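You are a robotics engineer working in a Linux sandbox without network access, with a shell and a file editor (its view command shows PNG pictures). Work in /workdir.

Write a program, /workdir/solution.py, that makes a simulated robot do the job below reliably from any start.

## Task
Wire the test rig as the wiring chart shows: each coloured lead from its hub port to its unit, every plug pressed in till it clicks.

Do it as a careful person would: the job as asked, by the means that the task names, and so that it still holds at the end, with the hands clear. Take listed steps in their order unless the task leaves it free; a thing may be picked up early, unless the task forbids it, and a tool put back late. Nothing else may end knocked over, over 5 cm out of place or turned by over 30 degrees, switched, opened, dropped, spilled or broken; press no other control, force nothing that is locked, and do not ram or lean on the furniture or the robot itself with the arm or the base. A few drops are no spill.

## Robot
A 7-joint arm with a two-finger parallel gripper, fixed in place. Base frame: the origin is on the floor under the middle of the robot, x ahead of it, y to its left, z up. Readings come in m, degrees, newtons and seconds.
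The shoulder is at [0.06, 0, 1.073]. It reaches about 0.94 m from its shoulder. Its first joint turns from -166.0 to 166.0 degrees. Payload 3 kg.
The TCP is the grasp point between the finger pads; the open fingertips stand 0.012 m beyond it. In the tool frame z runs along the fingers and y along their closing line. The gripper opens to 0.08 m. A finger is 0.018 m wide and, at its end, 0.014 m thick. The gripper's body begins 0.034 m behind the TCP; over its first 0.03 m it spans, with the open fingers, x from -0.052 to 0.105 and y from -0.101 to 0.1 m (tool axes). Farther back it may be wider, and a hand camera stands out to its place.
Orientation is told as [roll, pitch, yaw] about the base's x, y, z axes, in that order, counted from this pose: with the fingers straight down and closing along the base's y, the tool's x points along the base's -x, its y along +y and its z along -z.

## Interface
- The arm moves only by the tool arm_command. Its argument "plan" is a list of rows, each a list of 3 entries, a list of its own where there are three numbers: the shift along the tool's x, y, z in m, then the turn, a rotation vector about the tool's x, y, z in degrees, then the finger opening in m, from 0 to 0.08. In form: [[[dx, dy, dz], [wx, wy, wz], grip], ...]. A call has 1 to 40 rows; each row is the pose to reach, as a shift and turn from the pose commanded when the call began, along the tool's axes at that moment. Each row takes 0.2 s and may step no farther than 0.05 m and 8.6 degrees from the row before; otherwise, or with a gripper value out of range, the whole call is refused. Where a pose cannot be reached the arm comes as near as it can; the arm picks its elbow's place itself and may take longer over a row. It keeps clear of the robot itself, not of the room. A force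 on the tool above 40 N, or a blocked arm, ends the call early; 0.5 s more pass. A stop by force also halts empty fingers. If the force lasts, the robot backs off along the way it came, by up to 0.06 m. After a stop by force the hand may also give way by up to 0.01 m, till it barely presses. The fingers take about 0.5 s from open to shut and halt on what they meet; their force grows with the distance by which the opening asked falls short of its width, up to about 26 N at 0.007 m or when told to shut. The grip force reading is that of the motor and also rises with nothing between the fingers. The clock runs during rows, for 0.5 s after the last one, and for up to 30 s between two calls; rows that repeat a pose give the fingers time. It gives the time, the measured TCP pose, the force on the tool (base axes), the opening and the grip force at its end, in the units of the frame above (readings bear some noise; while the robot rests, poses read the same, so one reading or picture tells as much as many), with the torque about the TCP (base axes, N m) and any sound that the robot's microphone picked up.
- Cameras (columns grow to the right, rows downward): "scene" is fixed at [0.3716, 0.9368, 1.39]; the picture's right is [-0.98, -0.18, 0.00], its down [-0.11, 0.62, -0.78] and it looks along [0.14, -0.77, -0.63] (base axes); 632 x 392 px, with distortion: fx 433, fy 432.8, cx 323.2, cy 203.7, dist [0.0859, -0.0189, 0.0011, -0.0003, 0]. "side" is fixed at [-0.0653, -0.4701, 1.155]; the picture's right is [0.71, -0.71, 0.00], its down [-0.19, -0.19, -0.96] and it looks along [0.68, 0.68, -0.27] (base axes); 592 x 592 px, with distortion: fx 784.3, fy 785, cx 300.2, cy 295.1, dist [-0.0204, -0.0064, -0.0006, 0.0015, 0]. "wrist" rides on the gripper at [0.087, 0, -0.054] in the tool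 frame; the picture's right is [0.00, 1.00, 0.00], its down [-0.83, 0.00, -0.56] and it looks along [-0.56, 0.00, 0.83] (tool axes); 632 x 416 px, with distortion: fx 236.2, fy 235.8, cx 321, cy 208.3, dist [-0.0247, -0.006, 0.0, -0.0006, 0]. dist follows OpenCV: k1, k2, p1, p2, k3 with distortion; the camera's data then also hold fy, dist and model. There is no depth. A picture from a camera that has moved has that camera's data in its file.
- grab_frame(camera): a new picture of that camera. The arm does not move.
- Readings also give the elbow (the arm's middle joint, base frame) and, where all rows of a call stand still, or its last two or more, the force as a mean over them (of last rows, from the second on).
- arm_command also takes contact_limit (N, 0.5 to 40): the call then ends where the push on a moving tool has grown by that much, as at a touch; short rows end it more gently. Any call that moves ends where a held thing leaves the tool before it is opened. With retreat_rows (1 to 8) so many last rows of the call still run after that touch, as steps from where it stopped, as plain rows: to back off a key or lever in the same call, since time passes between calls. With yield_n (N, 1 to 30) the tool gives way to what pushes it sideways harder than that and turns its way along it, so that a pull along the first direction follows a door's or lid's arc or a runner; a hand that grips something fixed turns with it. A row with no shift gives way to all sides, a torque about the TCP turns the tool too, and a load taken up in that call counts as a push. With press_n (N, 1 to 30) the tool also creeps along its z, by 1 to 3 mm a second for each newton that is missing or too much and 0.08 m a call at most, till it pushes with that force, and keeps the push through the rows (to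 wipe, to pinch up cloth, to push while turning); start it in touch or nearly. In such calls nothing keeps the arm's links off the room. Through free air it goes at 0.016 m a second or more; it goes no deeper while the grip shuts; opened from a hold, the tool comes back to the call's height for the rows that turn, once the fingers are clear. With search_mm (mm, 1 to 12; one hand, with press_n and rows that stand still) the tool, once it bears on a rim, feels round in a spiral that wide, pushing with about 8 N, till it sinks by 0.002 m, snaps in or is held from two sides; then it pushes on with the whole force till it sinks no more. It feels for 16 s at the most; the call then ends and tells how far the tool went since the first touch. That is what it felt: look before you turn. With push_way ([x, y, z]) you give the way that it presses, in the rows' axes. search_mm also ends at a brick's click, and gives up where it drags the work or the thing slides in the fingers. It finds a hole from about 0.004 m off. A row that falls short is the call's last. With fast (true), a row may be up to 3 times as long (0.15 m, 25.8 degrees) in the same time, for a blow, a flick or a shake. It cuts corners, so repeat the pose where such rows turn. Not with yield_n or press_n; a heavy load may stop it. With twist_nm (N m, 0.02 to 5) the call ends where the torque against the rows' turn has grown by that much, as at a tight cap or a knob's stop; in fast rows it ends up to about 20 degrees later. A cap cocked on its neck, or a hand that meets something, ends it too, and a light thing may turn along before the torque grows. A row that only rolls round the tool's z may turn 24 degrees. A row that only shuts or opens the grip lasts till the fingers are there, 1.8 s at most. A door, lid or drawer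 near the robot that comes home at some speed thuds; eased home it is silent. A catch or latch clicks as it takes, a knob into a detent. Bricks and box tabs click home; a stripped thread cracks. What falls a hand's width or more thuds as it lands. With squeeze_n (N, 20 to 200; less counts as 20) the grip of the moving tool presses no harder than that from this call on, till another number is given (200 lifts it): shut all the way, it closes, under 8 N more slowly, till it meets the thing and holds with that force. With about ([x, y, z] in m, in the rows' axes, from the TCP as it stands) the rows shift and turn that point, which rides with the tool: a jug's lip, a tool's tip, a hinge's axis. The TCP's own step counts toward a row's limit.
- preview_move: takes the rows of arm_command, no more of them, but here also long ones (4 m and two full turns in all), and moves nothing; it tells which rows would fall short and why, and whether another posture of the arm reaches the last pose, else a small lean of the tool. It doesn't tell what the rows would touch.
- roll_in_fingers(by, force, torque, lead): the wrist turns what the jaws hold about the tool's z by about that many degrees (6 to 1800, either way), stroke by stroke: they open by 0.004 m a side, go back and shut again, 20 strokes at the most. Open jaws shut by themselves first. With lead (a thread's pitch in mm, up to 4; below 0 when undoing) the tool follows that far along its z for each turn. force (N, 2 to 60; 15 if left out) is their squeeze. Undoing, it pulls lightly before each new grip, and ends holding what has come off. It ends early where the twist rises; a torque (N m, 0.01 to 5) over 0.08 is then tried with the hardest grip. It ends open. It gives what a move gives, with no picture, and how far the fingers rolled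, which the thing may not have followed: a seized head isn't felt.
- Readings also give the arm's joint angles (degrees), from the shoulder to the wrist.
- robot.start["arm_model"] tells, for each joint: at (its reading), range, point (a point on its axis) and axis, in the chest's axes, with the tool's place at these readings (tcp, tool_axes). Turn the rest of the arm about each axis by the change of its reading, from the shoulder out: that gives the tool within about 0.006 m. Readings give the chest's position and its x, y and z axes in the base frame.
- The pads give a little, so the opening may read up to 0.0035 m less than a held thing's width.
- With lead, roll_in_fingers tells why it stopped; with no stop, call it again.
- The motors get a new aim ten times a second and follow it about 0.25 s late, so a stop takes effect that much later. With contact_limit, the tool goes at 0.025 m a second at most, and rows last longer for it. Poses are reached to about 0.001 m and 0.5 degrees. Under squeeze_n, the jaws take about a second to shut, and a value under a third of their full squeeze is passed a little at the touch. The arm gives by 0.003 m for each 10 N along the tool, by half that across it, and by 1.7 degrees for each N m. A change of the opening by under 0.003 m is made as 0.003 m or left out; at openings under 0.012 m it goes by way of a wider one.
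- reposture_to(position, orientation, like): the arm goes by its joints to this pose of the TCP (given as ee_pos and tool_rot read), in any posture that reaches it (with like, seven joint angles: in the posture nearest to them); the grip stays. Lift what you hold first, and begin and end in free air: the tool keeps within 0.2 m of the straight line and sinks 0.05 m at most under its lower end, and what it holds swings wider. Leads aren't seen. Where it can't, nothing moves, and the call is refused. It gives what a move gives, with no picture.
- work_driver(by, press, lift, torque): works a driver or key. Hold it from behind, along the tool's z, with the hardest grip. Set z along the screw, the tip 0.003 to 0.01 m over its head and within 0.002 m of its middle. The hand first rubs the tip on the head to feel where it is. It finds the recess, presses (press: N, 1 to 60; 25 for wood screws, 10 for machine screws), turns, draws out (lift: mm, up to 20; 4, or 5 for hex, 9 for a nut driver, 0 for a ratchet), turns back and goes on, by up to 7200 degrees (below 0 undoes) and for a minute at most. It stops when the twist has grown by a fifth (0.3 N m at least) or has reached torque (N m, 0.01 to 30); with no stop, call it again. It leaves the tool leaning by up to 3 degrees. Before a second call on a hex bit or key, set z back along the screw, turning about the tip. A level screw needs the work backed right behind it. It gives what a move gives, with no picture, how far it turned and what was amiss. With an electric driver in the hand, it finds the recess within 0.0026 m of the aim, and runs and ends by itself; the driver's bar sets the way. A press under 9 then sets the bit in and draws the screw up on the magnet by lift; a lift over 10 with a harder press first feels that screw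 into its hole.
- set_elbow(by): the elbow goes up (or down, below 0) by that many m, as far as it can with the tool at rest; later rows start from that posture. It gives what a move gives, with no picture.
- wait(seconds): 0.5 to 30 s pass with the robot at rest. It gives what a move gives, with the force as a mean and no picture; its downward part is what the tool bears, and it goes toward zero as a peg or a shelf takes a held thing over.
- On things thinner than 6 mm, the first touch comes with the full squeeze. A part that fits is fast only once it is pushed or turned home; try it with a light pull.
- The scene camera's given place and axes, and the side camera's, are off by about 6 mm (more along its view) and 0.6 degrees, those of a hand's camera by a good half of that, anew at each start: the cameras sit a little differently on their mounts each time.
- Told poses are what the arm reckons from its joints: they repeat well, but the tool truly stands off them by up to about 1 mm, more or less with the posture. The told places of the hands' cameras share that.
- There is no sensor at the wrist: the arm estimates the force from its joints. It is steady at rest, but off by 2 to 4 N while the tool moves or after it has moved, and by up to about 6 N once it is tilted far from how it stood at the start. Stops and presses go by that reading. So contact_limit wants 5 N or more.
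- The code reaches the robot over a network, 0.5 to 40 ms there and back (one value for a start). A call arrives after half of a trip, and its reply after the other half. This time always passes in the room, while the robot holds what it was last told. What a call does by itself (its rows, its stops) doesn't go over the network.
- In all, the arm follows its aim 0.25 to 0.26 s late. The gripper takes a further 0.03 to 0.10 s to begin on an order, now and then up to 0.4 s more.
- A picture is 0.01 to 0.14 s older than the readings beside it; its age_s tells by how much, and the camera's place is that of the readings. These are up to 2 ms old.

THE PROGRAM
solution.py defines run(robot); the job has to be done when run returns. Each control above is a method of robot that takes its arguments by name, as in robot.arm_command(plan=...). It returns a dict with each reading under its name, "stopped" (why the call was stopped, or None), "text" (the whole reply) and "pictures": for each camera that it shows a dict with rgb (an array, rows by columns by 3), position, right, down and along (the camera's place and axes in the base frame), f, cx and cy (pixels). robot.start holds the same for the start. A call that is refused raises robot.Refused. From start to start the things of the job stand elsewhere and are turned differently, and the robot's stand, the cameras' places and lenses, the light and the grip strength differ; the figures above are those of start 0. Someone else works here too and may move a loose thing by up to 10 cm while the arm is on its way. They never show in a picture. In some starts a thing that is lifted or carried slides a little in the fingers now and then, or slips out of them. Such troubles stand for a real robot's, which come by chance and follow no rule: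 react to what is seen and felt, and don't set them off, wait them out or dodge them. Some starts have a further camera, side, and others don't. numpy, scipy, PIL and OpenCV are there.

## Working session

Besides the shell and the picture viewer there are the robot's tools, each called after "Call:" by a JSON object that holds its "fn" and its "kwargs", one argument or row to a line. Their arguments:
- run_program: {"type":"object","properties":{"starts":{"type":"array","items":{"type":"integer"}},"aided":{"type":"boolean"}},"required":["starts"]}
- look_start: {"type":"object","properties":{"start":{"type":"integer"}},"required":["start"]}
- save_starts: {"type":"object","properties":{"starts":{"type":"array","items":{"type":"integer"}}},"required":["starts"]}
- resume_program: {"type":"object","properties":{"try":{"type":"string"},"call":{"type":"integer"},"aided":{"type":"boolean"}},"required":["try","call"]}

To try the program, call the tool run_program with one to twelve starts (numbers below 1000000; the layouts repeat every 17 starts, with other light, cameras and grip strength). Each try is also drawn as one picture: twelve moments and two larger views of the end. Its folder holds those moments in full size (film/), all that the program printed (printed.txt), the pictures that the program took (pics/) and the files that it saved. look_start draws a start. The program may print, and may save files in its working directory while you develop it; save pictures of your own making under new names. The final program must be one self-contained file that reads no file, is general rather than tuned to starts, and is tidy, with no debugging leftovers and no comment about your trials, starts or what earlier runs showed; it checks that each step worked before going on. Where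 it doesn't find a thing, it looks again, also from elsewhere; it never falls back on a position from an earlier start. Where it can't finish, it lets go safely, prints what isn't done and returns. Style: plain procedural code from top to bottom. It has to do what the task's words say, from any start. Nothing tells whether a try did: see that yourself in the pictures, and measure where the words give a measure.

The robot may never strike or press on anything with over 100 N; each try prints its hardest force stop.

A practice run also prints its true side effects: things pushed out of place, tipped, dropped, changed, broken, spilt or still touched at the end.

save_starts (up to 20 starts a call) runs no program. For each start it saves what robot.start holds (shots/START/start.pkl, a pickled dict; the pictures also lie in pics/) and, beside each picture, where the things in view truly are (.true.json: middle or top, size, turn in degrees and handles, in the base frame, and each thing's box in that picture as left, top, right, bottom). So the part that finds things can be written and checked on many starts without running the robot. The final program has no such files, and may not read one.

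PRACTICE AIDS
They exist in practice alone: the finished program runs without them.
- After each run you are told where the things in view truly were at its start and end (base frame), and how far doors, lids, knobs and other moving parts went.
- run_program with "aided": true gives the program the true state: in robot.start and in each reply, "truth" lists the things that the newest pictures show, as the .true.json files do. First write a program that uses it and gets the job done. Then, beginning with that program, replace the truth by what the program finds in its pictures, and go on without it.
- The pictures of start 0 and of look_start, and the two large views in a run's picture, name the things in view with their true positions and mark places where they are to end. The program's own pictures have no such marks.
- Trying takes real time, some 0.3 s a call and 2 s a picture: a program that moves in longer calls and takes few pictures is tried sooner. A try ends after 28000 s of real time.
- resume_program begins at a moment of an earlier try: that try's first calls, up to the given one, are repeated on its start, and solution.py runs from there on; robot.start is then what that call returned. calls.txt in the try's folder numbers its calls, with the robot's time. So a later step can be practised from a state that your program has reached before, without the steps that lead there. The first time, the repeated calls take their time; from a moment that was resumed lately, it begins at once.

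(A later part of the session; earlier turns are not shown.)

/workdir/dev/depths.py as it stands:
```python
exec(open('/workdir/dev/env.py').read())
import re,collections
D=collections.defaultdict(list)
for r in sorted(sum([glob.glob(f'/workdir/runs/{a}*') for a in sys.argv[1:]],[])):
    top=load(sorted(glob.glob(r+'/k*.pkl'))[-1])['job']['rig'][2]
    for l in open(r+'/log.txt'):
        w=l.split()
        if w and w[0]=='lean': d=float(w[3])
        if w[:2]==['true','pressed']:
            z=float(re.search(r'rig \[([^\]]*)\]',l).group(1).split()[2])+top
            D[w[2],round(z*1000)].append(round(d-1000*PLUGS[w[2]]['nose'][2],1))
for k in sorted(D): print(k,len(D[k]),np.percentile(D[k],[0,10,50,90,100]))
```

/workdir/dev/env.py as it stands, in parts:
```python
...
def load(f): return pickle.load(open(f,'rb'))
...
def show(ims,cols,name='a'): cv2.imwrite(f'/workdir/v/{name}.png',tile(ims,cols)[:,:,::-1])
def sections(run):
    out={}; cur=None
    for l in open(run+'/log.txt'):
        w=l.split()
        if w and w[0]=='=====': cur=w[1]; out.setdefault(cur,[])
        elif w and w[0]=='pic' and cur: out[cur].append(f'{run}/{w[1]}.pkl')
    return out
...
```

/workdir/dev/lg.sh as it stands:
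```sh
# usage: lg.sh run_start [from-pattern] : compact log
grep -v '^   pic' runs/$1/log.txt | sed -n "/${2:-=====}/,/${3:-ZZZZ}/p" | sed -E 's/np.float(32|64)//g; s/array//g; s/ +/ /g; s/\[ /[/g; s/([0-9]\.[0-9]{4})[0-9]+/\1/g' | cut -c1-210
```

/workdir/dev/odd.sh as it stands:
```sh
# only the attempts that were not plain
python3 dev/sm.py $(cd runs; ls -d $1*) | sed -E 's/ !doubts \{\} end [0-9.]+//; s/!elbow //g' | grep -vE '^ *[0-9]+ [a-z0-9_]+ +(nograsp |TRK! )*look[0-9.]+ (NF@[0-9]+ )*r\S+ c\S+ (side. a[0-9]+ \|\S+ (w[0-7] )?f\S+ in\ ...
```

```bash
cd /workdir && sh dev/odd.sh 024; cat dev/sm.py
```

```text
# 024_start101
  13 blue7_13   look0.38 r0.0 c1.3 side1 a44 |0/28 w3 f-3.1 f-0.1 in(-1,0) <snap12>
 291 red0_291   look0.91 NF@305 r0.63 c0.5 side1 a45 |0/28 w8 f1.8 in(0,0) R <snap18> R
 497 white3_497 look0.96 r0.6 c0.9 side1 a54 |0/28 w1 f0.6 in(0,0) <snap13> !doubts {9: 0.04} end 542.4
# 024_start109
 230 red6_230   look0.68 NF@253 NF@254 !blocked look0.61 NF@281 r0.0 c1.3 side1 a45 |0/28 w2 f0.3 in(0,0) <snap15>
# 024_start111
  12 blue7_12   look0.30 r0.0 c1.3 side1 a44 |0/28 w4 f-3.5 f-0.4 in(0,0) <snap15> R
 173 green2_173 look0.86 r0.7 c3.6 side0 a44 |-90/28 w6 f1.5 NF@259
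 262 green2_262 look0.85 r0.68 c3.6 side0 a45 |-90/28 w17 NF@295
 395 red0_395   look0.83 r0.46 c0.5 side1 a44 |0/28 w5 f2.3 w10 f0.0 in(0,0) R <snap24> R
 622 white3_622 look0.95 r-0.11 c0.3 side1 a49 |0/28 w1 f0.6 in(0,0) <snap16> !doubts {5: 0.01, 8: -0.04} end 668.0
# 024_start112
 291 red0_291   look0.84 r0.75 c0.5 side1 a45 |0/28 w10 f2.9 w11 f-0.3 in(0,0) R R R R <snap20>
 559 white3_559 look0.98 r-0.37 c0.4 side1 a39 |0/28 w2 f-0.5 in(0,0) <snap13> !doubts {2: 0.04} end 606.8
# 024_start113
  68 blue4_68   look0.68 r-0.16 c0.7 sideNone a49 |0/28 NF@91 w14 w0 f0.6 in(0,0) <snap12>
 174 green2_174 look0.81 r0.48 c4.7 side1 a40 |0/28 w9 f-0.8 in(0,0) R R <snap18> R
 280 red0_280   look0.62 r0.3 c0.3 side1 a45 |0/28 w9 f2.0 in(0,0) R R <snap19> R
 327 yellow8_327 look0.92 r0.0 c1.2 side1 a45 |0/28 w17 f-0.8 in(0,-1) R R R R R R R R w41 f7.9
 501 yellow1_501 !again look0.80 r0.69 c5.2 sideNone a45 NF@530
 572 white9_572 look0.97 r0.0 c1.3 side1 a45 |30/28 w1 f-0.2 w1 f0.2 in(0,0) <snap13> R
 693 white3_693 look0.65 r-0.26 c0.4 side1 a44 |0/28 w2 f0.8 in(0,0) <snap13> R !doubts {7: 0.05} end 738.6
# 024_start114
  71 blue4_71   look0.80 r0.24 c1.8 side1 a49 |0/28 NF@95 w17 w8 f-0.4 in(0,0) <snap26> R
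 488 white3_488 look0.77 r0.3 c0.1 side1 a45 |0/28 w0 f0.5 in(0,0) <snap8> !doubts {2: 0.11} end 531.4
# 024_start115
  14 blue7_14   look0.69 r-0.0 c1.4 side1 a44 |0/28 w0 f-1.9 f-1.8 in(0,0) <snap15>
  73 blue4_73   look0.80 r-0.22 c1.5 side1 a50 |0/28 w8 f-0.5 in(0,0) <snap18> R
 319 yellow8_319 look0.78 NF@343 r0.0 c1.3 side1 a44 |0/28 w13 f0.5 w11 f0.0 NF@476
 539 yellow1_539 !again look0.74 NF@557 NF@559 !blocked !again look0.70 NF@581 NF@583 !blocked !again look0.71 NF@603 NF@605 !blocked !again !drag 0.03 90 NF@626 NF@635 !again nograsp !again nograsp !drag 0.03 None !drag
 725 yellow1_725 !again nograsp !again nograsp !drag 0.03 265 !grip_seated 8 (0, 28) <pop@1201> |0/28 w1 f-0.2 in(0,0) <snap12>
1244 yellow1_1244 !again nograsp !grip_seated 8 (0, 28) <pop@1621> |0/28 w1 f-1.9 f-2.0 w2 f0.0 in(0,0) <snap12>
1710 yellow1_1710 look0.48 r0.0 c4.2 side1 a84 |0/28 t52 w14 f-2.1 w13 f-0.1 in(-1,0) R R R <snap24> R
1867 white3_1867 look0.94 NF@1879 NF@1881 NF@1882 !blocked look0.97 NF@1897 NF@1899 !blocked look0.94 NF@1913 NF@1914 !blocked !drag 0.03 77 !again look0.89 r0.67 c0.3 side1 a49 |0/28 w1 f0.1 in(0,0) <snap15> R !doubts {
# 024_start116
 230 red6_230   look0.60 r0.0 c1.2 side1 a45 |0/28 w1 f-0.1 in(0,0) R R <snap14> R
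# 024_start126
  71 blue4_71   look0.87 r0.42 c2.0 side1 a44 |0/28 NF@94 w9 w6 f-1.3 in(0,1) <snap16> R
# 024_start134
  89 blue4_89   look0.83 r0.07 c0.1 side1 a44 |0/28 w19 w19 w19
 138 blue4_138  look0.80 r0.19 c0.6 side1 a44 |0/28 w17 w17 w17
 286 green2_286 look0.93 NF@298 NF@299 NF@301 !blocked look0.92 NF@316 NF@317 NF@318 !blocked look0.92 NF@333 NF@335 !blocked !drag 0.03 4 look0.90 r0.71 c3.8 side0 a44 |-90/28 w5 f-0.2 in(0,0) <snap16> R
 407 red6_407   <pop@408> NF@408 NF@409 TRK! look0.44 r-0.0 c1.1 side1 a45 |0/28 w0 f-0.0 in(0,0) <snap15> !doubts {2: 0.79} !grip_seated 2 (0, 28)
 524 yellow8_524 look0.78 r0.0 c1.1 side1 a44 |0/28 w3 f-4.4 f-1.2 in(0,0) <snap16>
 624 white9_624 look0.96 r0.0 c1.1 side1 a44 |-45/28 w1 f-0.5 in(0,0) R R R R R R R R w2 f7.6 NF@731
 733 white9_733 nograsp nograsp !drag 0.03 196 NF@748 NF@752 !again look0.65 NF@781 r-0.0 c6.1 side1 a104 |30/28 t87 w60 f8.3
 842 white9_842 look0.85 r0.53 c3.9 side1 a75 |30/28 t42 w0 f-1.2 in(0,0) <snap10>
 914 white3_914 TRK! TRK! !grip_seated 9 (-25, 28) <pop@1150> |-25/28 w6 f-9.6 f-9.2 NF@1198
1266 white3_1266 TRK! TRK! !grip_seated 9 (-25, 28) <pop@1508> |-25/28 w1 f-0.2 in(0,0) <snap13>
1553 white3_1553 !again nograsp !again nograsp !drag 0.03 161 nograsp nograsp !drag 0.03 112 look0.75 r-0.52 c6.0 side1 a104 |0/28 t82 w55 f8.4
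1678 white3_1678 look0.90 nograsp look0.77 r-0.34 c5.4 side1 a89 |0/28 t46 w4 f2.1 w3 f0.1 in(0,0) <snap16> !doubts {}
1749 green2_1749 nograsp nograsp !drag 0.03 None !drag 0.07 298 look0.82 !blocked look0.76 r0.69 c3.5 sideNone a54 NF@1846
1848 green2_1848 look0.84 r0.25 c1.4 side1 a40 |0/28 w8 f-7.8 NF@1882
1885 green2_1885 nograsp TRK! nograsp !drag 0.03 10 NF@2124 look0.41 TRK! !grip_seated 5 (0, 12) <pop@2326> |0/12 w0 f-1.7 in(0,0) <snap16> R
2379 green2_2379 nograsp nograsp !drag 0.03 43 NF@2430 nograsp !drag 0.03 437 NF@2462 nograsp !drag 0.03 None !drag 0.07 247 NF@2494 nograsp !drag 0.03 None !drag 0.07 233 nograsp !grip_seated 5 (0, 12) <pop@2553> |0/12 
2607 green2_2607 !again nograsp !again nograsp !drag 0.03 None !drag 0.07 269 look0.40 r-0.0 c3.7 sideNone a70 |0/28 t43 w0 f0.4 in(0,0) <snap14>
# 024_start138
 207 red6_207   look0.64 r0.0 c1.2 side1 a44 NF@230
 418 yellow1_418 look0.84 r0.37 c1.4 side0 a45 |90/28 w11 f-8.2 NF@458
 461 yellow1_461 look0.85 look0.84 look0.84 !drag 0.03 2 look0.84 r-0.57 c2.8 side1 a45 |0/28 w0 f-0.6 in(0,0) <snap9>
 617 white3_617 look0.84 r-0.08 c0.6 side1 a50 |0/28 w1 f0.3 in(0,0) <snap16> !doubts {9: -0.1} end 662.2
# 024_start141
 195 green2_195 look0.88 r0.47 c5.0 side1 a45 |0/28 w5 f-2.2 w4 f0.0 in(0,0) <snap21> R
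 346 yellow8_346 look0.84 NF@370 NF@372 r0.0 c1.2 side1 a45 NF@383 NF@390
 452 yellow1_452 !again look0.71 r-0.02 c3.8 sideNone a59
import sys,re
for run in sys.argv[1:]:
    print('#',run); line=None; t=0
    for l in open(f'/workdir/runs/{run}/log.txt'):
        w=l.split()
        if not w: continue
        if w[0]=='=====':
            if line: print(line)
            line=f'{int(t):4d} {w[1]:10s}'; mx=0
        elif w[0]=='.':
            t=float(w[1])
            if line:
                m=re.search(r'F \[([^\]]*)\]',l); mx=max(mx,float(m.group(1).split()[2]))
                s=l.split(']')[-1].strip()
                if s: line+=f' <{s}{int(mx) if "snap" in s else "@%d"%t}>'
        elif line is None: continue
        elif w[0]=='plug': last=re.search(r'roll (\S+) cost (\S+)',l).groups(); line+='' if last[1]!='None' else ' nograsp'
        elif w[0]=='last': line+=' look%.2f'%float(re.search(r'\[ *([-\d.]+)',l).group(1))
        elif w[0]=='held': line+=f" r{last[0]} c{last[1]} side{re.search(r'side.: ([^,]*)',l).group(1)} a{re.search(r'angle.: [^(]*.(-?[0-9]*)',l).group(1)}"
        elif w[0]=='stance': line+=f' |{w[1]}/{w[2]}'
        elif w[0]=='true' and w[1] in('wiped','tipped'): line+=f' {w[1][0]}{w[-1]}'
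        elif w[0]=='true' and w[1]=='rocked': line+=' R'
        elif w[0]=='felt': line+=' f%.1f'%float(w[1])
        elif w[0]=='ENTERED': line+=f' in({w[1]},{w[2]})'; mx=0
        elif w[0]=='NOT': line+=f' NF@{int(t)}'
        elif w[0]=='track' and w[1]=='failed': line+=' TRK!'
        elif w[0]=='!': line+=' !'+' '.join(w[1:])
    print(line, 'end',t)
```

```bash
cd /workdir && sh dev/lg.sh 024_start115 yellow8_319 yellow1_539 | sed -E "s/q \[[^]]*\]//" | head -70
```

```text
===== yellow8_319
 . 322.2 [-0.1543 -0.1579 0.2529] [0.4, 17.9, -11.2] F [-1.6 -2.6 0.3] w 0.0797 0.0  
track 20 [-0.9109 -3.1233 -0.3625]
 . 329.7 [-0.3368 -0.0901 0.1234] [0.1, 10.0, 29.2] F [-3. -1.5 -2.4] w 0.0797 0.0  
 . 331.4 [-0.2226 -0.1712 0.1235] [0.1, 10.2, 29.2] F [-2.6 -0.3 -1.6] w 0.0797 0.1  
track 5 [-1.5196 2.6478 0.1985]
fit yellow [-0.2791 -0.1308 -0.0322] [0.5105 0.8581 0.0549] 0.9811 0.6444 [0.7563 0.8499]
plug yellow [-0.2786 -0.1304 -0.0326] [0.52 0.85 0. ] roll -0.0 cost 1.3 err [-0. -1.5 0.2] 0 0
fit yellow [-0.2413 -0.1532 -0.0318] [0.5046 0.8615 0.0566] 0.3239 0.6186 [0.7288 0.8833]
plug yellow [-0.241 -0.1531 -0.0324] [0.51 0.86 0. ] roll -0.0 cost 1.3 err [-0.2 -1.8 0.3] 0 1
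 . 338.6 [-0.2574 -0.1811 0.0337] [0.0, 45.0, -91.3] F [-2.7 -2.1 -0.4] w 0.0239 0.0  
 . 340.1 [-0.2581 -0.1806 0.0093] [0.0, 45.0, -91.3] F [-3.1 -2. 0.5] w 0.0239 0.1  
last look [0.7831] [-0.2609 1.0896 0.0561] tool z [0.3616 0.6077 -0.7071] y [0.8596 -0.511 0.0003]
plug yellow [-0.2404 -0.1518 -0.0322] [0.51 0.86 -0. ] roll 0.0 cost 1.3 err [-0.3 -0.4 0.5] 0 1
 . 342.4 [-0.2448 -0.1587 -0.0176] [0.0, 45.1, -91.3] F [-3.4 0.1 -0.5] w 0.0239 0.0  
 . 343.9 [-0.2444 -0.159 -0.0227] [0.0, 45.1, -91.3] F [-3.5 1.2 -0.5] w 0.0239 0.0  
NOT FOLLOWED stopped in row 3: the force on the tool changed by as much as was asked; the commanded pose now lies on the row's line, as far along as the tool got []
 . 344.8 [-0.2444 -0.159 -0.0227] [0.0, 45.0, -91.3] F [-3.6 1.2 -0.7] w 0.0143 23.8  
held {'colour': 'yellow', 'side': 1, 'pivot': ([-0.0052, 0. , 0.0082]), 'angle': (44.8170), 'length': (0.0321)}
 true picked yellow rig [-0.2392 -0.1503 -0.0317] tool [0.0009 0.0001 0.0136] yaw 149 tilt 90
 . 349.1 [-0.2576 -0.1823 0.4103] [-0.3, 44.7, -91.4] F [-3.6 -1.1 -2.5] w 0.0143 23.0  
 . 353.4 [-0.2188 -0.0111 0.3992] [-0.2, -14.9, 29.3] F [-2.4 -3.1 0.7] w 0.0146 22.8  
 . 357.4 [-0.0795 -0.0512 0.1394] [-0.1, -5.0, 29.7] F [-3.2 -2.2 -1.7] w 0.0146 23.0  
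track 17 [1.7445 -0.8927 -0.0606]
stance 0 28
 . 359.4 [-0.0434 -0.0512 0.0561] [0.0, -27.7, 29.3] F [-3.4 -2.1 -2.2] w 0.0146 22.7  
track 19 [-0.5727 1.0642 0.0844]
 true carried yellow rig [-0.039 -0.0532 0.0433] tool [0.002 -0.0008 0.0134] yaw -90 tilt 18
 . 361.1 [-0.0421 -0.0513 0.0281] [-0.2, -27.6, 29.5] F [-2.5 -1.7 4. ] w 0.0146 23.1  
 . 363.1 [-0.0423 -0.0516 0.0294] [-0.2, -27.5, 29.5] F [-2.4 -3.1 2.1] w 0.0149 3.1  
 . 365.4 [-0.0653 -0.0516 0.0287] [-0.1, -27.6, 29.4] F [-0.4 -2.4 -1.5] w 0.0149 3.6  
 . 366.4 [-0.0651 -0.0515 0.0287] [-0.1, -27.6, 29.4] F [-0.4 -2.3 -1.5] w 0.0143 23.0  
 true wiped yellow rig [-0.0537 -0.0529 0.0163] tool [-0.0044 -0.0013 0.0163] yaw -89 tilt 13
 . 367.7 [-0.0632 -0.0522 0.048 ] [-0.1, -27.6, 29.4] F [-1.5 -1. -1.5] w 0.0143 22.9  
 . 369.4 [0.0052 -0.0626 0.0376] [-0.2, -27.6, 29.4] F [-3.6 -2.3 -0.8] w 0.0143 22.7  
 . 370.3 [0.0051 -0.0625 0.0365] [-0.1, -27.8, 29.4] F [-4.5 -1.1 2.3] w 0.0143 22.9  
lean 0.003 depth 0.4585 [-4.5 -1.1 2.3] [0.1 -0.65 0.14] {'snap'}
 . 371.2 [0.0051 -0.0625 0.0365] [-0.1, -27.8, 29.4] F [-5.8 -1.3 4.5] w 0.0143 23.2  
lean 0.003 depth 0.4585 [-5.8 -1.3 4.5] [0.12 -0.63 0.15] {'snap'}
felt 0.4585
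 . 372.0 [0.0052 -0.0626 0.0385] [-0.2, -27.6, 29.4] F [-2.7 -2.3 -0.1] w 0.0143 23.1  
 . 372.9 [0.0186 -0.0515 0.0386] [-0.2, -27.6, 29.4] F [-2.7 -3. -1.3] w 0.0143 22.7  
 . 373.8 [0.0187 -0.0515 0.0363] [-0.1, -27.8, 29.4] F [-5.9 -3.9 4.2] w 0.0143 23.2  
lean 0.005 depth 0.2 [-5.9 -3.9 4.2] [0.34 -0.56 0.25] set()
 . 374.7 [0.0187 -0.0515 0.0363] [-0.1, -27.9, 29.3] F [-7.2 -4.3 7.5] w 0.0143 22.9  
lean 0.005 depth 0.2 [-7.2 -4.3 7.5] [0.33 -0.56 0.24] set()
 . 375.7 [0.0187 -0.0514 0.0363] [0.0, -28.0, 29.3] F [-7.8 -4.5 9.3] w 0.0143 23.5  
lean 0.006 depth 0.2 [-7.8 -4.5 9.3] [0.34 -0.57 0.26] set()
 true missed yellow rig [0.0291 -0.0525 0.0243] tool [-0.0035 -0.0011 0.0155] yaw -90 tilt 13
 . 376.4 [0.0188 -0.0513 0.0387] [-0.2, -27.6, 29.4] F [-2.1 -3.4 -0.4] w 0.0143 23.0  
 . 377.3 [0.0187 -0.0498 0.0383] [-0.2, -27.6, 29.4] F [-3.1 -4. -1.3] w 0.0143 23.0  
 . 378.2 [0.0189 -0.0497 0.0366] [-0.1, -27.9, 29.3] F [-5.7 -2.5 5.5] w 0.0143 23.0  
lean 0.005 depth -0.1 [-5.7 -2.5 5.5] [0.24 -0.56 0.17] set()
 . 379.1 [0.0189 -0.0496 0.0366] [-0.1, -27.9, 29.3] F [-7. -2.8 8. ] w 0.0143 22.5  
lean 0.005 depth -0.1 [-7. -2.8 8. ] [0.22 -0.54 0.16] set()
 . 380.1 [0.019 -0.0497 0.0365] [0.0, -28.0, 29.3] F [-7.7 -3. 9.7] w 0.0143 23.2  
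lean 0.006 depth 0.0 [-7.7 -3. 9.7] [0.23 -0.54 0.17] set()
 true missed yellow rig [0.0301 -0.0508 0.0243] tool [-0.0041 -0.0011 0.016 ] yaw -90 tilt 13
 . 380.8 [0.019 -0.0498 0.0387] [-0.2, -27.6, 29.4] F [-4.3 -0.8 0.2] w 0.0143 23.6  
 . 381.7 [0.0184 -0.0531 0.0383] [-0.2, -27.6, 29.4] F [-2.5 -0.8 -1.5] w 0.0143 22.8  
 . 382.6 [0.0184 -0.0532 0.0364] [-0.1, -27.8, 29.4] F [-3.4 -3.1 4.9] w 0.0143 22.1  
lean 0.005 depth 0.1 [-3.4 -3.1 4.9] [0.33 -0.41 0.26] set()
 . 383.6 [0.0183 -0.0532 0.0364] [-0.1, -27.9, 29.3] F [-4.6 -3.4 8.2] w 0.0143 22.7  
lean 0.005 depth 0.1 [-4.6 -3.4 8.2] [0.32 -0.42 0.26] set()
 . 384.5 [0.0183 -0.0532 0.0363] [0.0, -28.0, 29.3] F [-5.3 -3.7 10.1] w 0.0143 23.3  
lean 0.006 depth 0.2 [-5.3 -3.7 10.1] [0.31 -0.41 0.26] set()
 true missed yellow rig [0.029 -0.0547 0.0243] tool [-0.0038 -0.0015 0.0156] yaw -90 tilt 12
 . 385.2 [0.0183 -0.0532 0.0371] [-0.2, -27.6, 29.4] F [-0.7 -2.3 -0.8] w 0.0143 22.9  
 . 386.1 [0.0167 -0.0513 0.0385] [-0.2, -27.6, 29.4] F [-1.7 -2.5 -1.4] w 0.0143 23.1  
 . 387.1 [0.0167 -0.0514 0.0363] [-0.1, -27.7, 29.4] F [-4.3 -3. 4.1] w 0.0143 23.0  
```

```bash
cd /workdir && cat dev/pics.py; grep -n "pic\|=====" runs/024_start115/log.txt | sed -n '/yellow8_319/,/yellow1_539/p'
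```

```text
exec(open('/workdir/dev/env.py').read())
# usage: pics.py cols scale run:section:idx,idx ...
cols,scale=int(sys.argv[1]),float(sys.argv[2]); ims=[]
for a in sys.argv[3:]:
    run,sec,idx=a.split(':'); fs=sections('/workdir/runs/'+run.replace('_','_start'))[sec]
    for i in (range(len(fs)) if idx=='*' else map(int,idx.split(','))):
        if i>=len(fs): continue
        im=load(fs[i])['pic']['rgb'][:380,66:566].copy(); im=cv2.resize(im,None,fx=scale,fy=scale,interpolation=cv2.INTER_AREA if scale<1 else cv2.INTER_CUBIC)
        im=(255*(im/255.)**0.75).astype(np.uint8)
        cv2.putText(im,f'{run} {sec} {i} {os.path.basename(fs[i])[:-4]}',(4,14),0,0.45,(255,0,255),1); ims.append(im)
show(ims,cols)
384:===== yellow8_319
386:   pic k040_view real 691
389:   pic k041_view real 702
391:   pic k042_view real 705
399:   pic k043_pick real 715
407:   true picked yellow rig [-0.2392 -0.1503 -0.0317] tool [0.0009 0.0001 0.0136] yaw 149 tilt 90
411:   pic k044_insert real 751
415:   pic k045_square_up real 757
514:   pic k046_square_up real 902
611:   pic k047_insert real 1032
618:===== yellow8_478
620:   pic k048_view real 1070
622:   pic k049_view real 1073
630:   pic k050_pick real 1080
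637:   true picked yellow rig [-0.1317 -0.0251 -0.0237] tool [ 0.0027 -0.0005  0.0124] yaw -74 tilt 47
641:   pic k051_insert real 1149
645:   pic k052_square_up real 1158
680:===== yellow1_539
```

```bash
cd /workdir && python3 dev/pics.py 2 1.3 024_115:yellow8_319:4,5,6,7
```

```text
(no output)
```

View /workdir/v/a.png

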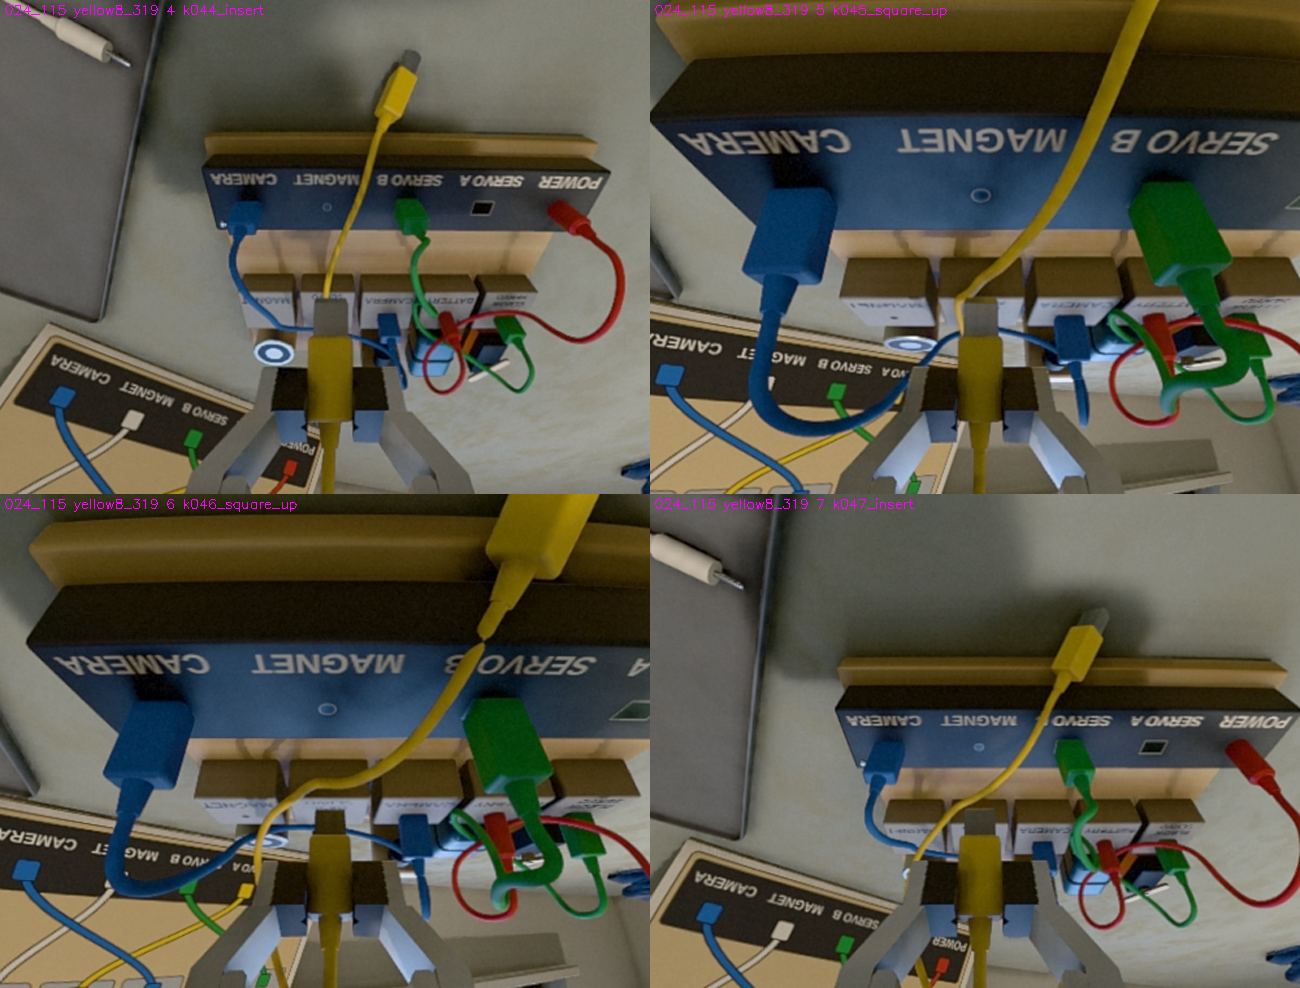

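```bash
cd /workdir && cat > dev/wipes.py <<'E'
import sys,re,glob,collections,numpy as np
D=collections.defaultdict(list)
for r in sorted(sum([glob.glob(f'/workdir/runs/{a}*') for a in sys.argv[1:]],[])):
    L=open(r+'/log.txt').read().split('\n'); sec=None
    for i,l in enumerate(L):
        w=l.split()
        if not w: continue
        if w[0]=='=====': sec=w[1]
        if w[:2]==['true','carried']: i0=i
        if w[:2]==['true','wiped']:
            dots=[x for x in L[i0-4:i] if x.startswith('   . ')]
            F=[np.array(re.search(r'F \[([^\]]*)\]',x).group(1).split(),float) for x in dots]
            x=float(re.search(r'rig \[([^\]]*)\]',l).group(1).split()[0])
            D[sec.split('_')[0]].append((int(w[-1]),r.split('/')[-1],sec,round(F[1][2]-F[0][2],1),round(F[-2][0]-F[-3][0],1),round(1000*(x+0.061),1)))
for k in sorted(D):
    t=np.array([d[0] for d in D[k]])
    print(k,len(t),np.percentile(t,[50,75,90]),'dFz ok',np.percentile([d[3] for d in D[k] if d[0]<8],[10,50,90,100]),'x',np.median([d[5] for d in D[k] if d[0]<5]))
    for d in D[k]:
        if d[0]>=9: print('     ',d)
E
python3 dev/wipes.py 018 019 024
```

```text
blue4 41 [ 2.  8. 17.] dFz ok [-0.02  0.7   1.62  2.6 ] x 4.1
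      (14, '024_start113', 'blue4_68', np.float64(0.6), np.float64(2.5), 6.3)
      (17, '024_start114', 'blue4_71', np.float64(0.8), np.float64(1.8), 7.8)
      (9, '024_start126', 'blue4_71', np.float64(-0.3), np.float64(0.7), 5.9)
      (19, '024_start134', 'blue4_89', np.float64(-0.1), np.float64(12.8), 6.8)
      (19, '024_start134', 'blue4_89', np.float64(-0.2), np.float64(10.9), 6.9)
      (19, '024_start134', 'blue4_89', np.float64(-0.5), np.float64(8.6), 4.8)
      (17, '024_start134', 'blue4_138', np.float64(-1.9), np.float64(8.4), 5.3)
      (17, '024_start134', 'blue4_138', np.float64(-0.4), np.float64(10.2), 5.9)
      (17, '024_start134', 'blue4_138', np.float64(1.1), np.float64(10.1), 5.9)
blue7 35 [2.  3.5 5.6] dFz ok [-0.78  0.6   1.6   2.3 ] x 2.8
      (9, '018_start16', 'blue7_14', np.float64(-0.1), np.float64(1.4), 6.9)
green2 40 [3.5 5.  7.1] dFz ok [-0.55  0.4   1.9   2.5 ] x 5.3
      (11, '018_start34', 'green2_166', np.float64(-0.7), np.float64(2.3), 9.4)
      (17, '024_start111', 'green2_262', np.float64(0.9), np.float64(9.7), 7.4)
      (9, '024_start113', 'green2_174', np.float64(0.5), np.float64(4.5), 8.3)
green5 33 [2.  3.  4.8] dFz ok [-1.    0.3   1.78  2.5 ] x 4.7
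red0 38 [ 4.    7.75 10.  ] dFz ok [-0.8   1.2   2.86  5.9 ] x 3.6
      (13, '018_start34', 'red0_271', np.float64(1.8), np.float64(3.9), 10.3)
      (10, '019_start55', 'red0_312', np.float64(2.2), np.float64(1.6), -0.4)
      (12, '019_start55', 'red0_312', np.float64(-0.2), np.float64(2.8), -0.3)
      (9, '019_start59', 'red0_291', np.float64(1.1), np.float64(-1.1), 1.3)
      (9, '019_start59', 'red0_291', np.float64(-0.8), np.float64(-1.0), 1.8)
      (10, '024_start111', 'red0_395', np.float64(-2.1), np.float64(4.5), 0.8)
      (10, '024_start112', 'red0_291', np.float64(1.5), np.float64(2.1), 2.0)
      (11, '024_start112', 'red0_291', np.float64(0.3), np.float64(1.7), 1.0)
      (9, '024_start113', 'red0_280', np.float64(-0.1), np.float64(2.2), 0.3)
red6 32 [3. 3. 5.] dFz ok [1.57 3.85 5.5  6.1 ] x 3.1
white3 37 [1. 2. 4.] dFz ok [-0.18  1.2   3.22  4.7 ] x 2.6
      (24, '019_start58', 'white3_522', np.float64(1.8), np.float64(-0.4), 6.9)
      (55, '024_start134', 'white3_1553', np.float64(2.4), np.float64(-0.8), -6.4)
white9 37 [1.  2.  2.4] dFz ok [0.7 2.6 4.  6.3] x 2.6
      (60, '024_start134', 'white9_733', np.float64(2.1), np.float64(-0.9), -6.3)
yellow1 39 [3.  4.5 7. ] dFz ok [1.35 2.6  4.55 5.  ] x 5.7
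      (14, '024_start115', 'yellow1_1710', np.float64(-0.7), np.float64(1.7), 10.8)
      (13, '024_start115', 'yellow1_1710', np.float64(-2.4), np.float64(1.0), 10.3)
      (11, '024_start138', 'yellow1_418', np.float64(3.8), np.float64(1.1), 10.4)
yellow8 45 [ 3.   5.  12.2] dFz ok [2.15 3.65 4.55 5.2 ] x 4.6
      (9, '018_start16', 'yellow8_358', np.float64(2.1), np.float64(2.1), 6.5)
      (9, '018_start16', 'yellow8_358', np.float64(0.1), np.float64(1.4), 6.1)
      (11, '018_start21', 'yellow8_328', np.float64(-0.5), np.float64(0.7), 5.7)
      (14, '019_start51', 'yellow8_291', np.float64(-0.5), np.float64(0.3), 5.9)
      (13, '019_start66', 'yellow8_296', np.float64(0.4), np.float64(1.0), 4.6)
      (17, '024_start113', 'yellow8_327', np.float64(5.2), np.float64(-0.2), 10.8)
      (41, '024_start113', 'yellow8_327', np.float64(0.9), np.float64(0.4), 9.7)
      (13, '024_start115', 'yellow8_319', np.float64(6.2), np.float64(2.0), 7.3)
      (11, '024_start115', 'yellow8_319', np.float64(-1.2), np.float64(-0.7), 6.5)
```

```bash
cd /workdir && python3 dev/depths.py 018 019 024; cat dev/env.py; sh dev/lg.sh 024_start134 green2_286 red6_407 | sed -E "s/ w 0/ w0/" | tail -12;  sh dev/lg.sh 024_start134 red6_407 | head -12
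```

```text
('blue', 806) 18 [-0.3  -0.13  0.05  0.13  0.2 ]
('blue', 807) 46 [-0.9  -0.5  -0.2   0.05  0.7 ]
('green', 804) 20 [-0.2 -0.2  0.   0.2  0.3]
('green', 805) 47 [-1.   -0.44 -0.1   0.34  4.1 ]
('red', 806) 44 [-1.  -0.9 -0.6 -0.4 -0.1]
('red', 807) 18 [-1.7  -1.3  -0.9  -0.77 -0.6 ]
('red', 808) 1 [-2.2 -2.2 -2.2 -2.2 -2.2]
('red', 809) 1 [-2.6 -2.6 -2.6 -2.6 -2.6]
('white', 804) 65 [-0.6  -0.46 -0.3   0.26  1.4 ]
('white', 805) 1 [-0.7 -0.7 -0.7 -0.7 -0.7]
('yellow', 804) 12 [-0.2  -0.18  0.05  0.1   0.1 ]
('yellow', 805) 54 [-0.7  -0.3  -0.1   0.27  4.5 ]
('yellow', 806) 1 [-1.7 -1.7 -1.7 -1.7 -1.7]
import glob,pickle,time,json,sys,os
import numpy as np
np.set_printoptions(precision=4, suppress=True, linewidth=160)
def DBG(*a): print(*a)
def KEEP(*a): pass
for _f in sorted(glob.glob('/workdir/src/*.py')): exec(compile(open(_f).read(),_f,'exec'))
def load(f): return pickle.load(open(f,'rb'))
def tile(ims,cols):
    H=max(i.shape[0] for i in ims);W=max(i.shape[1] for i in ims);rows=(len(ims)+cols-1)//cols
    M=np.zeros((rows*H,cols*W,3),np.uint8)
    for k,i in enumerate(ims): M[k//cols*H:k//cols*H+i.shape[0],k%cols*W:k%cols*W+i.shape[1]]=i if i.ndim==3 else i[...,None]
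    return M
def show(ims,cols,name='a'): cv2.imwrite(f'/workdir/v/{name}.png',tile(ims,cols)[:,:,::-1])
def sections(run):
    out={}; cur=None
    for l in open(run+'/log.txt'):
        w=l.split()
        if w and w[0]=='=====': cur=w[1]; out.setdefault(cur,[])
        elif w and w[0]=='pic' and cur: out[cur].append(f'{run}/{w[1]}.pkl')
    return out
def crop(pic,point,half=40,scale=3,im=None):
    u,v=project(pic,point); im=pic['rgb'] if im is None else im
    M=np.array([[scale,0,(half-u)*scale],[0,scale,(half-v)*scale]],float)
    return cv2.warpAffine(im,M,(int(2*half*scale),)*2,flags=cv2.INTER_CUBIC),M
UNITS=dict(red=6,yellow=8,green=5,white=9,blue=7); HUBS=dict(red=0,yellow=1,green=2,white=3,blue=4)
def draw_plug(pic,col,p,A,half=40,scale=3):
    im,M=crop(pic,p,half,scale)
    pts=outline(col,((camera_pose(pic)[0]-p)@A)[None])[0][0]
    n=np.array(PLUGS[col]['nose']); nz=box_corners((-n[0]/2,-n[1]/2,HALF_BODY+n[2]),(n[0]/2,n[1]/2,HALF_BODY+n[2]))
    for P,c in ((pts,(255,0,255)),(nz,(0,255,255))):
        for q in project(pic,P@A.T+p): cv2.circle(im,tuple(np.round((M@np.r_[q,1])*4).astype(int)),4,c,-1,cv2.LINE_AA,2)
    return im
def versus(col,p,A,truth):
    c=p+A[:,2]*(PLUGS[col]['nose'][2]-RELIEF)/2
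    t=min([t for t in truth if t['name']==col+' plug'],key=lambda t:np.linalg.norm(t['centre']-c))
    return (c-t['centre'])*1000, np.degrees(np.arccos(abs(A[2,2])))-t['tilt'], (np.degrees(np.arctan2(A[1,1],A[0,1]))-t['yaw']+90)%180-90
 . 400.0 [-0.0788 0.0048 0.0287] [0.0, -27.9, -118.6] F [-2.5 -3.7 13. ] w0.0122 37.9 q [32, 65, 23, 52, -27, 93, -187] 
lean 0.008 depth 7.6 [-2.5 -3.7 13. ] [0.21 -0.32 0.45] set()
 . 400.9 [-0.0786 0.0044 0.0284] [0.0, -28.0, -118.6] F [-3. -4.7 16.2] w0.0122 38.0 q [32, 65, 23, 52, -27, 93, -187] 
lean 0.0092 depth 7.9 [-3. -4.7 16.2] [0.14 -0.3 0.45] set()
 . 403.2 [-0.0789 0.005 0.0235] [0.0, -27.6, -118.9] F [0.8 4.6 4.6] w0.0122 37.4 q [32, 65, 23, 53, -27, 92, -187] snap
 true rocked green rig [-0.0787 -0.0022 0.0135] tool [-0.0017 0.0002 0.0122] yaw 90 tilt 4
 . 404.1 [-0.0789 0.0049 0.0235] [0.1, -27.5, -119.0] F [1.2 5.5 -0.4] w0.0122 37.9 q [32, 65, 23, 53, -27, 91, -187] 
lean 0 depth 12.8 [1.2 5.5 -0.4] [0.45 -0.21 0.36] {'snap'}
 true pressed green rig [-0.0787 -0.0022 0.0135] tool [-0.0017 0.0001 0.0122] yaw 90 tilt 4
 . 405.5 [-0.0788 0.005 0.0236] [0.0, -27.5, -119.0] F [-0.1 -0.9 1.6] w0.0241 0.1 q [32, 65, 23, 53, -27, 92, -187] 
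 . 407.1 [-0.0796 0.026 0.0786] [0.1, -27.9, -119.0] F [-1.4 -2.5 -0.4] w0.0241 0.1 q [40, 73, 17, 28, -22, 106, -193] 
===== red6_407
===== red6_407
 . 408.6 [-0.0802 0.0243 0.1236] [0.2, -27.8, -118.9] F [-3.5 -0. 0.7] w 0.0799 0.0 q [41, 71, 16, 25, -22, 111, -194] pop
NOT FOLLOWED None []
 . 409.6 [-0.0805 0.0234 0.124 ] [0.0, -28.0, -118.8] F [-2. -0.4 0.6] w 0.0799 0.1 q [41, 72, 15, 23, -21, 111, -194] 
NOT FOLLOWED None []
 . 414.9 [-0.1599 -0.2162 0.312 ] [0.0, 0.0, 42.6] F [-2.1 0.1 0.2] w 0.0799 0.1 q [35, -18, 7, 133, 2, 64, -2] 
 . 417.1 [0.11 -0.1903 0.2513] [0.1, 17.9, 5.0] F [-1.7 -1.4 1.6] w 0.0799 0.0 q [22, 23, -6, 87, 6, 86, 10] 
track failed
track 22 [0.7053 1.9221 -1.2834]
track 23 [-0.0079 -0.0266 0.0098]
 . 423.3 [0.1483 -0.2324 0.123 ] [0.2, 10.1, -31.3] F [-2.2 -1.1 2.3] w 0.0799 0.1 q [22, 19, -8, 115, 12, 52, 37] 
 . 425.0 [0.2593 -0.1469 0.1247] [0.2, 10.1, -31.3] F [-3.3 0.9 0.9] w 0.0799 0.0 q [18, 43, -7, 75, 13, 68, 38] 
```

```bash
cd /workdir && cat > /tmp/w.py <<'E'
exec(open('/workdir/dev/env.py').read())
ims=[]
for run in '018_start16 018_start21 019_start51 019_start66 024_start113 024_start101 024_start109 024_start111 024_start112 024_start114 024_start116 024_start126'.split():
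    S=sections('/workdir/runs/'+run); sec=[s for s in S if s.startswith('yellow8')][0]
    fs=[f for f in S[sec] if 'square_up' in f]
    if not fs: continue
    im=load(fs[0])['pic']['rgb'][:340,131:511].copy()
    im=(255*(im/255.)**0.7).astype(np.uint8)
    cv2.putText(im,run,(4,14),0,0.45,(255,0,255),1); ims.append(im)
show(ims,4)
E
python3 /tmp/w.py; for r in 018_start16 018_start21 019_start51 019_start66 024_start113 024_start101; do sh dev/lg.sh $r yellow8_ yellow1_ | grep "true \(carr\|wiped\|pressed\)" | head -3; done
```

```text
 true carried yellow rig [-0.0374 -0.0534 0.0455] tool [0.0016 -0.0008 0.0139] yaw -92 tilt 17
 true wiped yellow rig [-0.0545 -0.0526 0.0195] tool [-0.0037 -0.0005 0.0151] yaw -92 tilt 9
 true carried yellow rig [-0.0417 -0.0528 0.0495] tool [-0.004 -0.0005 0.0149] yaw -92 tilt 9
 true carried yellow rig [-0.0373 -0.0521 0.0453] tool [0.0016 -0.0002 0.0135] yaw -90 tilt 18
 true wiped yellow rig [-0.0575 -0.0531 0.0193] tool [-0.0006 -0.0005 0.0145] yaw -90 tilt 3
 true carried yellow rig [-0.0442 -0.0517 0.0493] tool [-0.0016 -0. 0.0144] yaw -90 tilt 3
 true carried yellow rig [-0.0383 -0.0526 0.0434] tool [0.0025 -0.0005 0.0139] yaw -89 tilt 21
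 true wiped yellow rig [-0.0567 -0.0521 0.0164] tool [-0.0011 0.0005 0.0151] yaw -89 tilt 4
 true carried yellow rig [-0.0444 -0.0519 0.0484] tool [-0.0013 0.0001 0.0156] yaw -89 tilt 4
 true carried yellow rig [-0.0391 -0.0512 0.0459] tool [0.0018 0.001 0.0112] yaw -91 tilt 18
 true wiped yellow rig [-0.0579 -0.0509 0.0189] tool [-0.0016 0.0007 0.0126] yaw -90 tilt 5
 true carried yellow rig [-0.0449 -0.0523 0.0489] tool [-0.0021 0.0004 0.0135] yaw -90 tilt 4
 true carried yellow rig [-0.0322 -0.0522 0.0427] tool [-0.0035 0.0001 0.0184] yaw -91 tilt 50
 true wiped yellow rig [-0.0502 -0.0519 0.0157] tool [-0.0075 0.0003 0.019 ] yaw -89 tilt 17
 true carried yellow rig [-0.0372 -0.0516 0.0507] tool [-0.0101 0.0003 0.0125] yaw -90 tilt 40
 true carried yellow rig [-0.0374 -0.0525 0.0434] tool [0.0012 -0. 0.0136] yaw -91 tilt 18
 true wiped yellow rig [-0.0555 -0.0515 0.0164] tool [-0.0013 0.0002 0.0144] yaw -91 tilt 1
 true pressed yellow rig [0.0277 -0.0514 0.0114] tool [-0.0017 0.0007 0.0148] yaw -90 tilt 1
```

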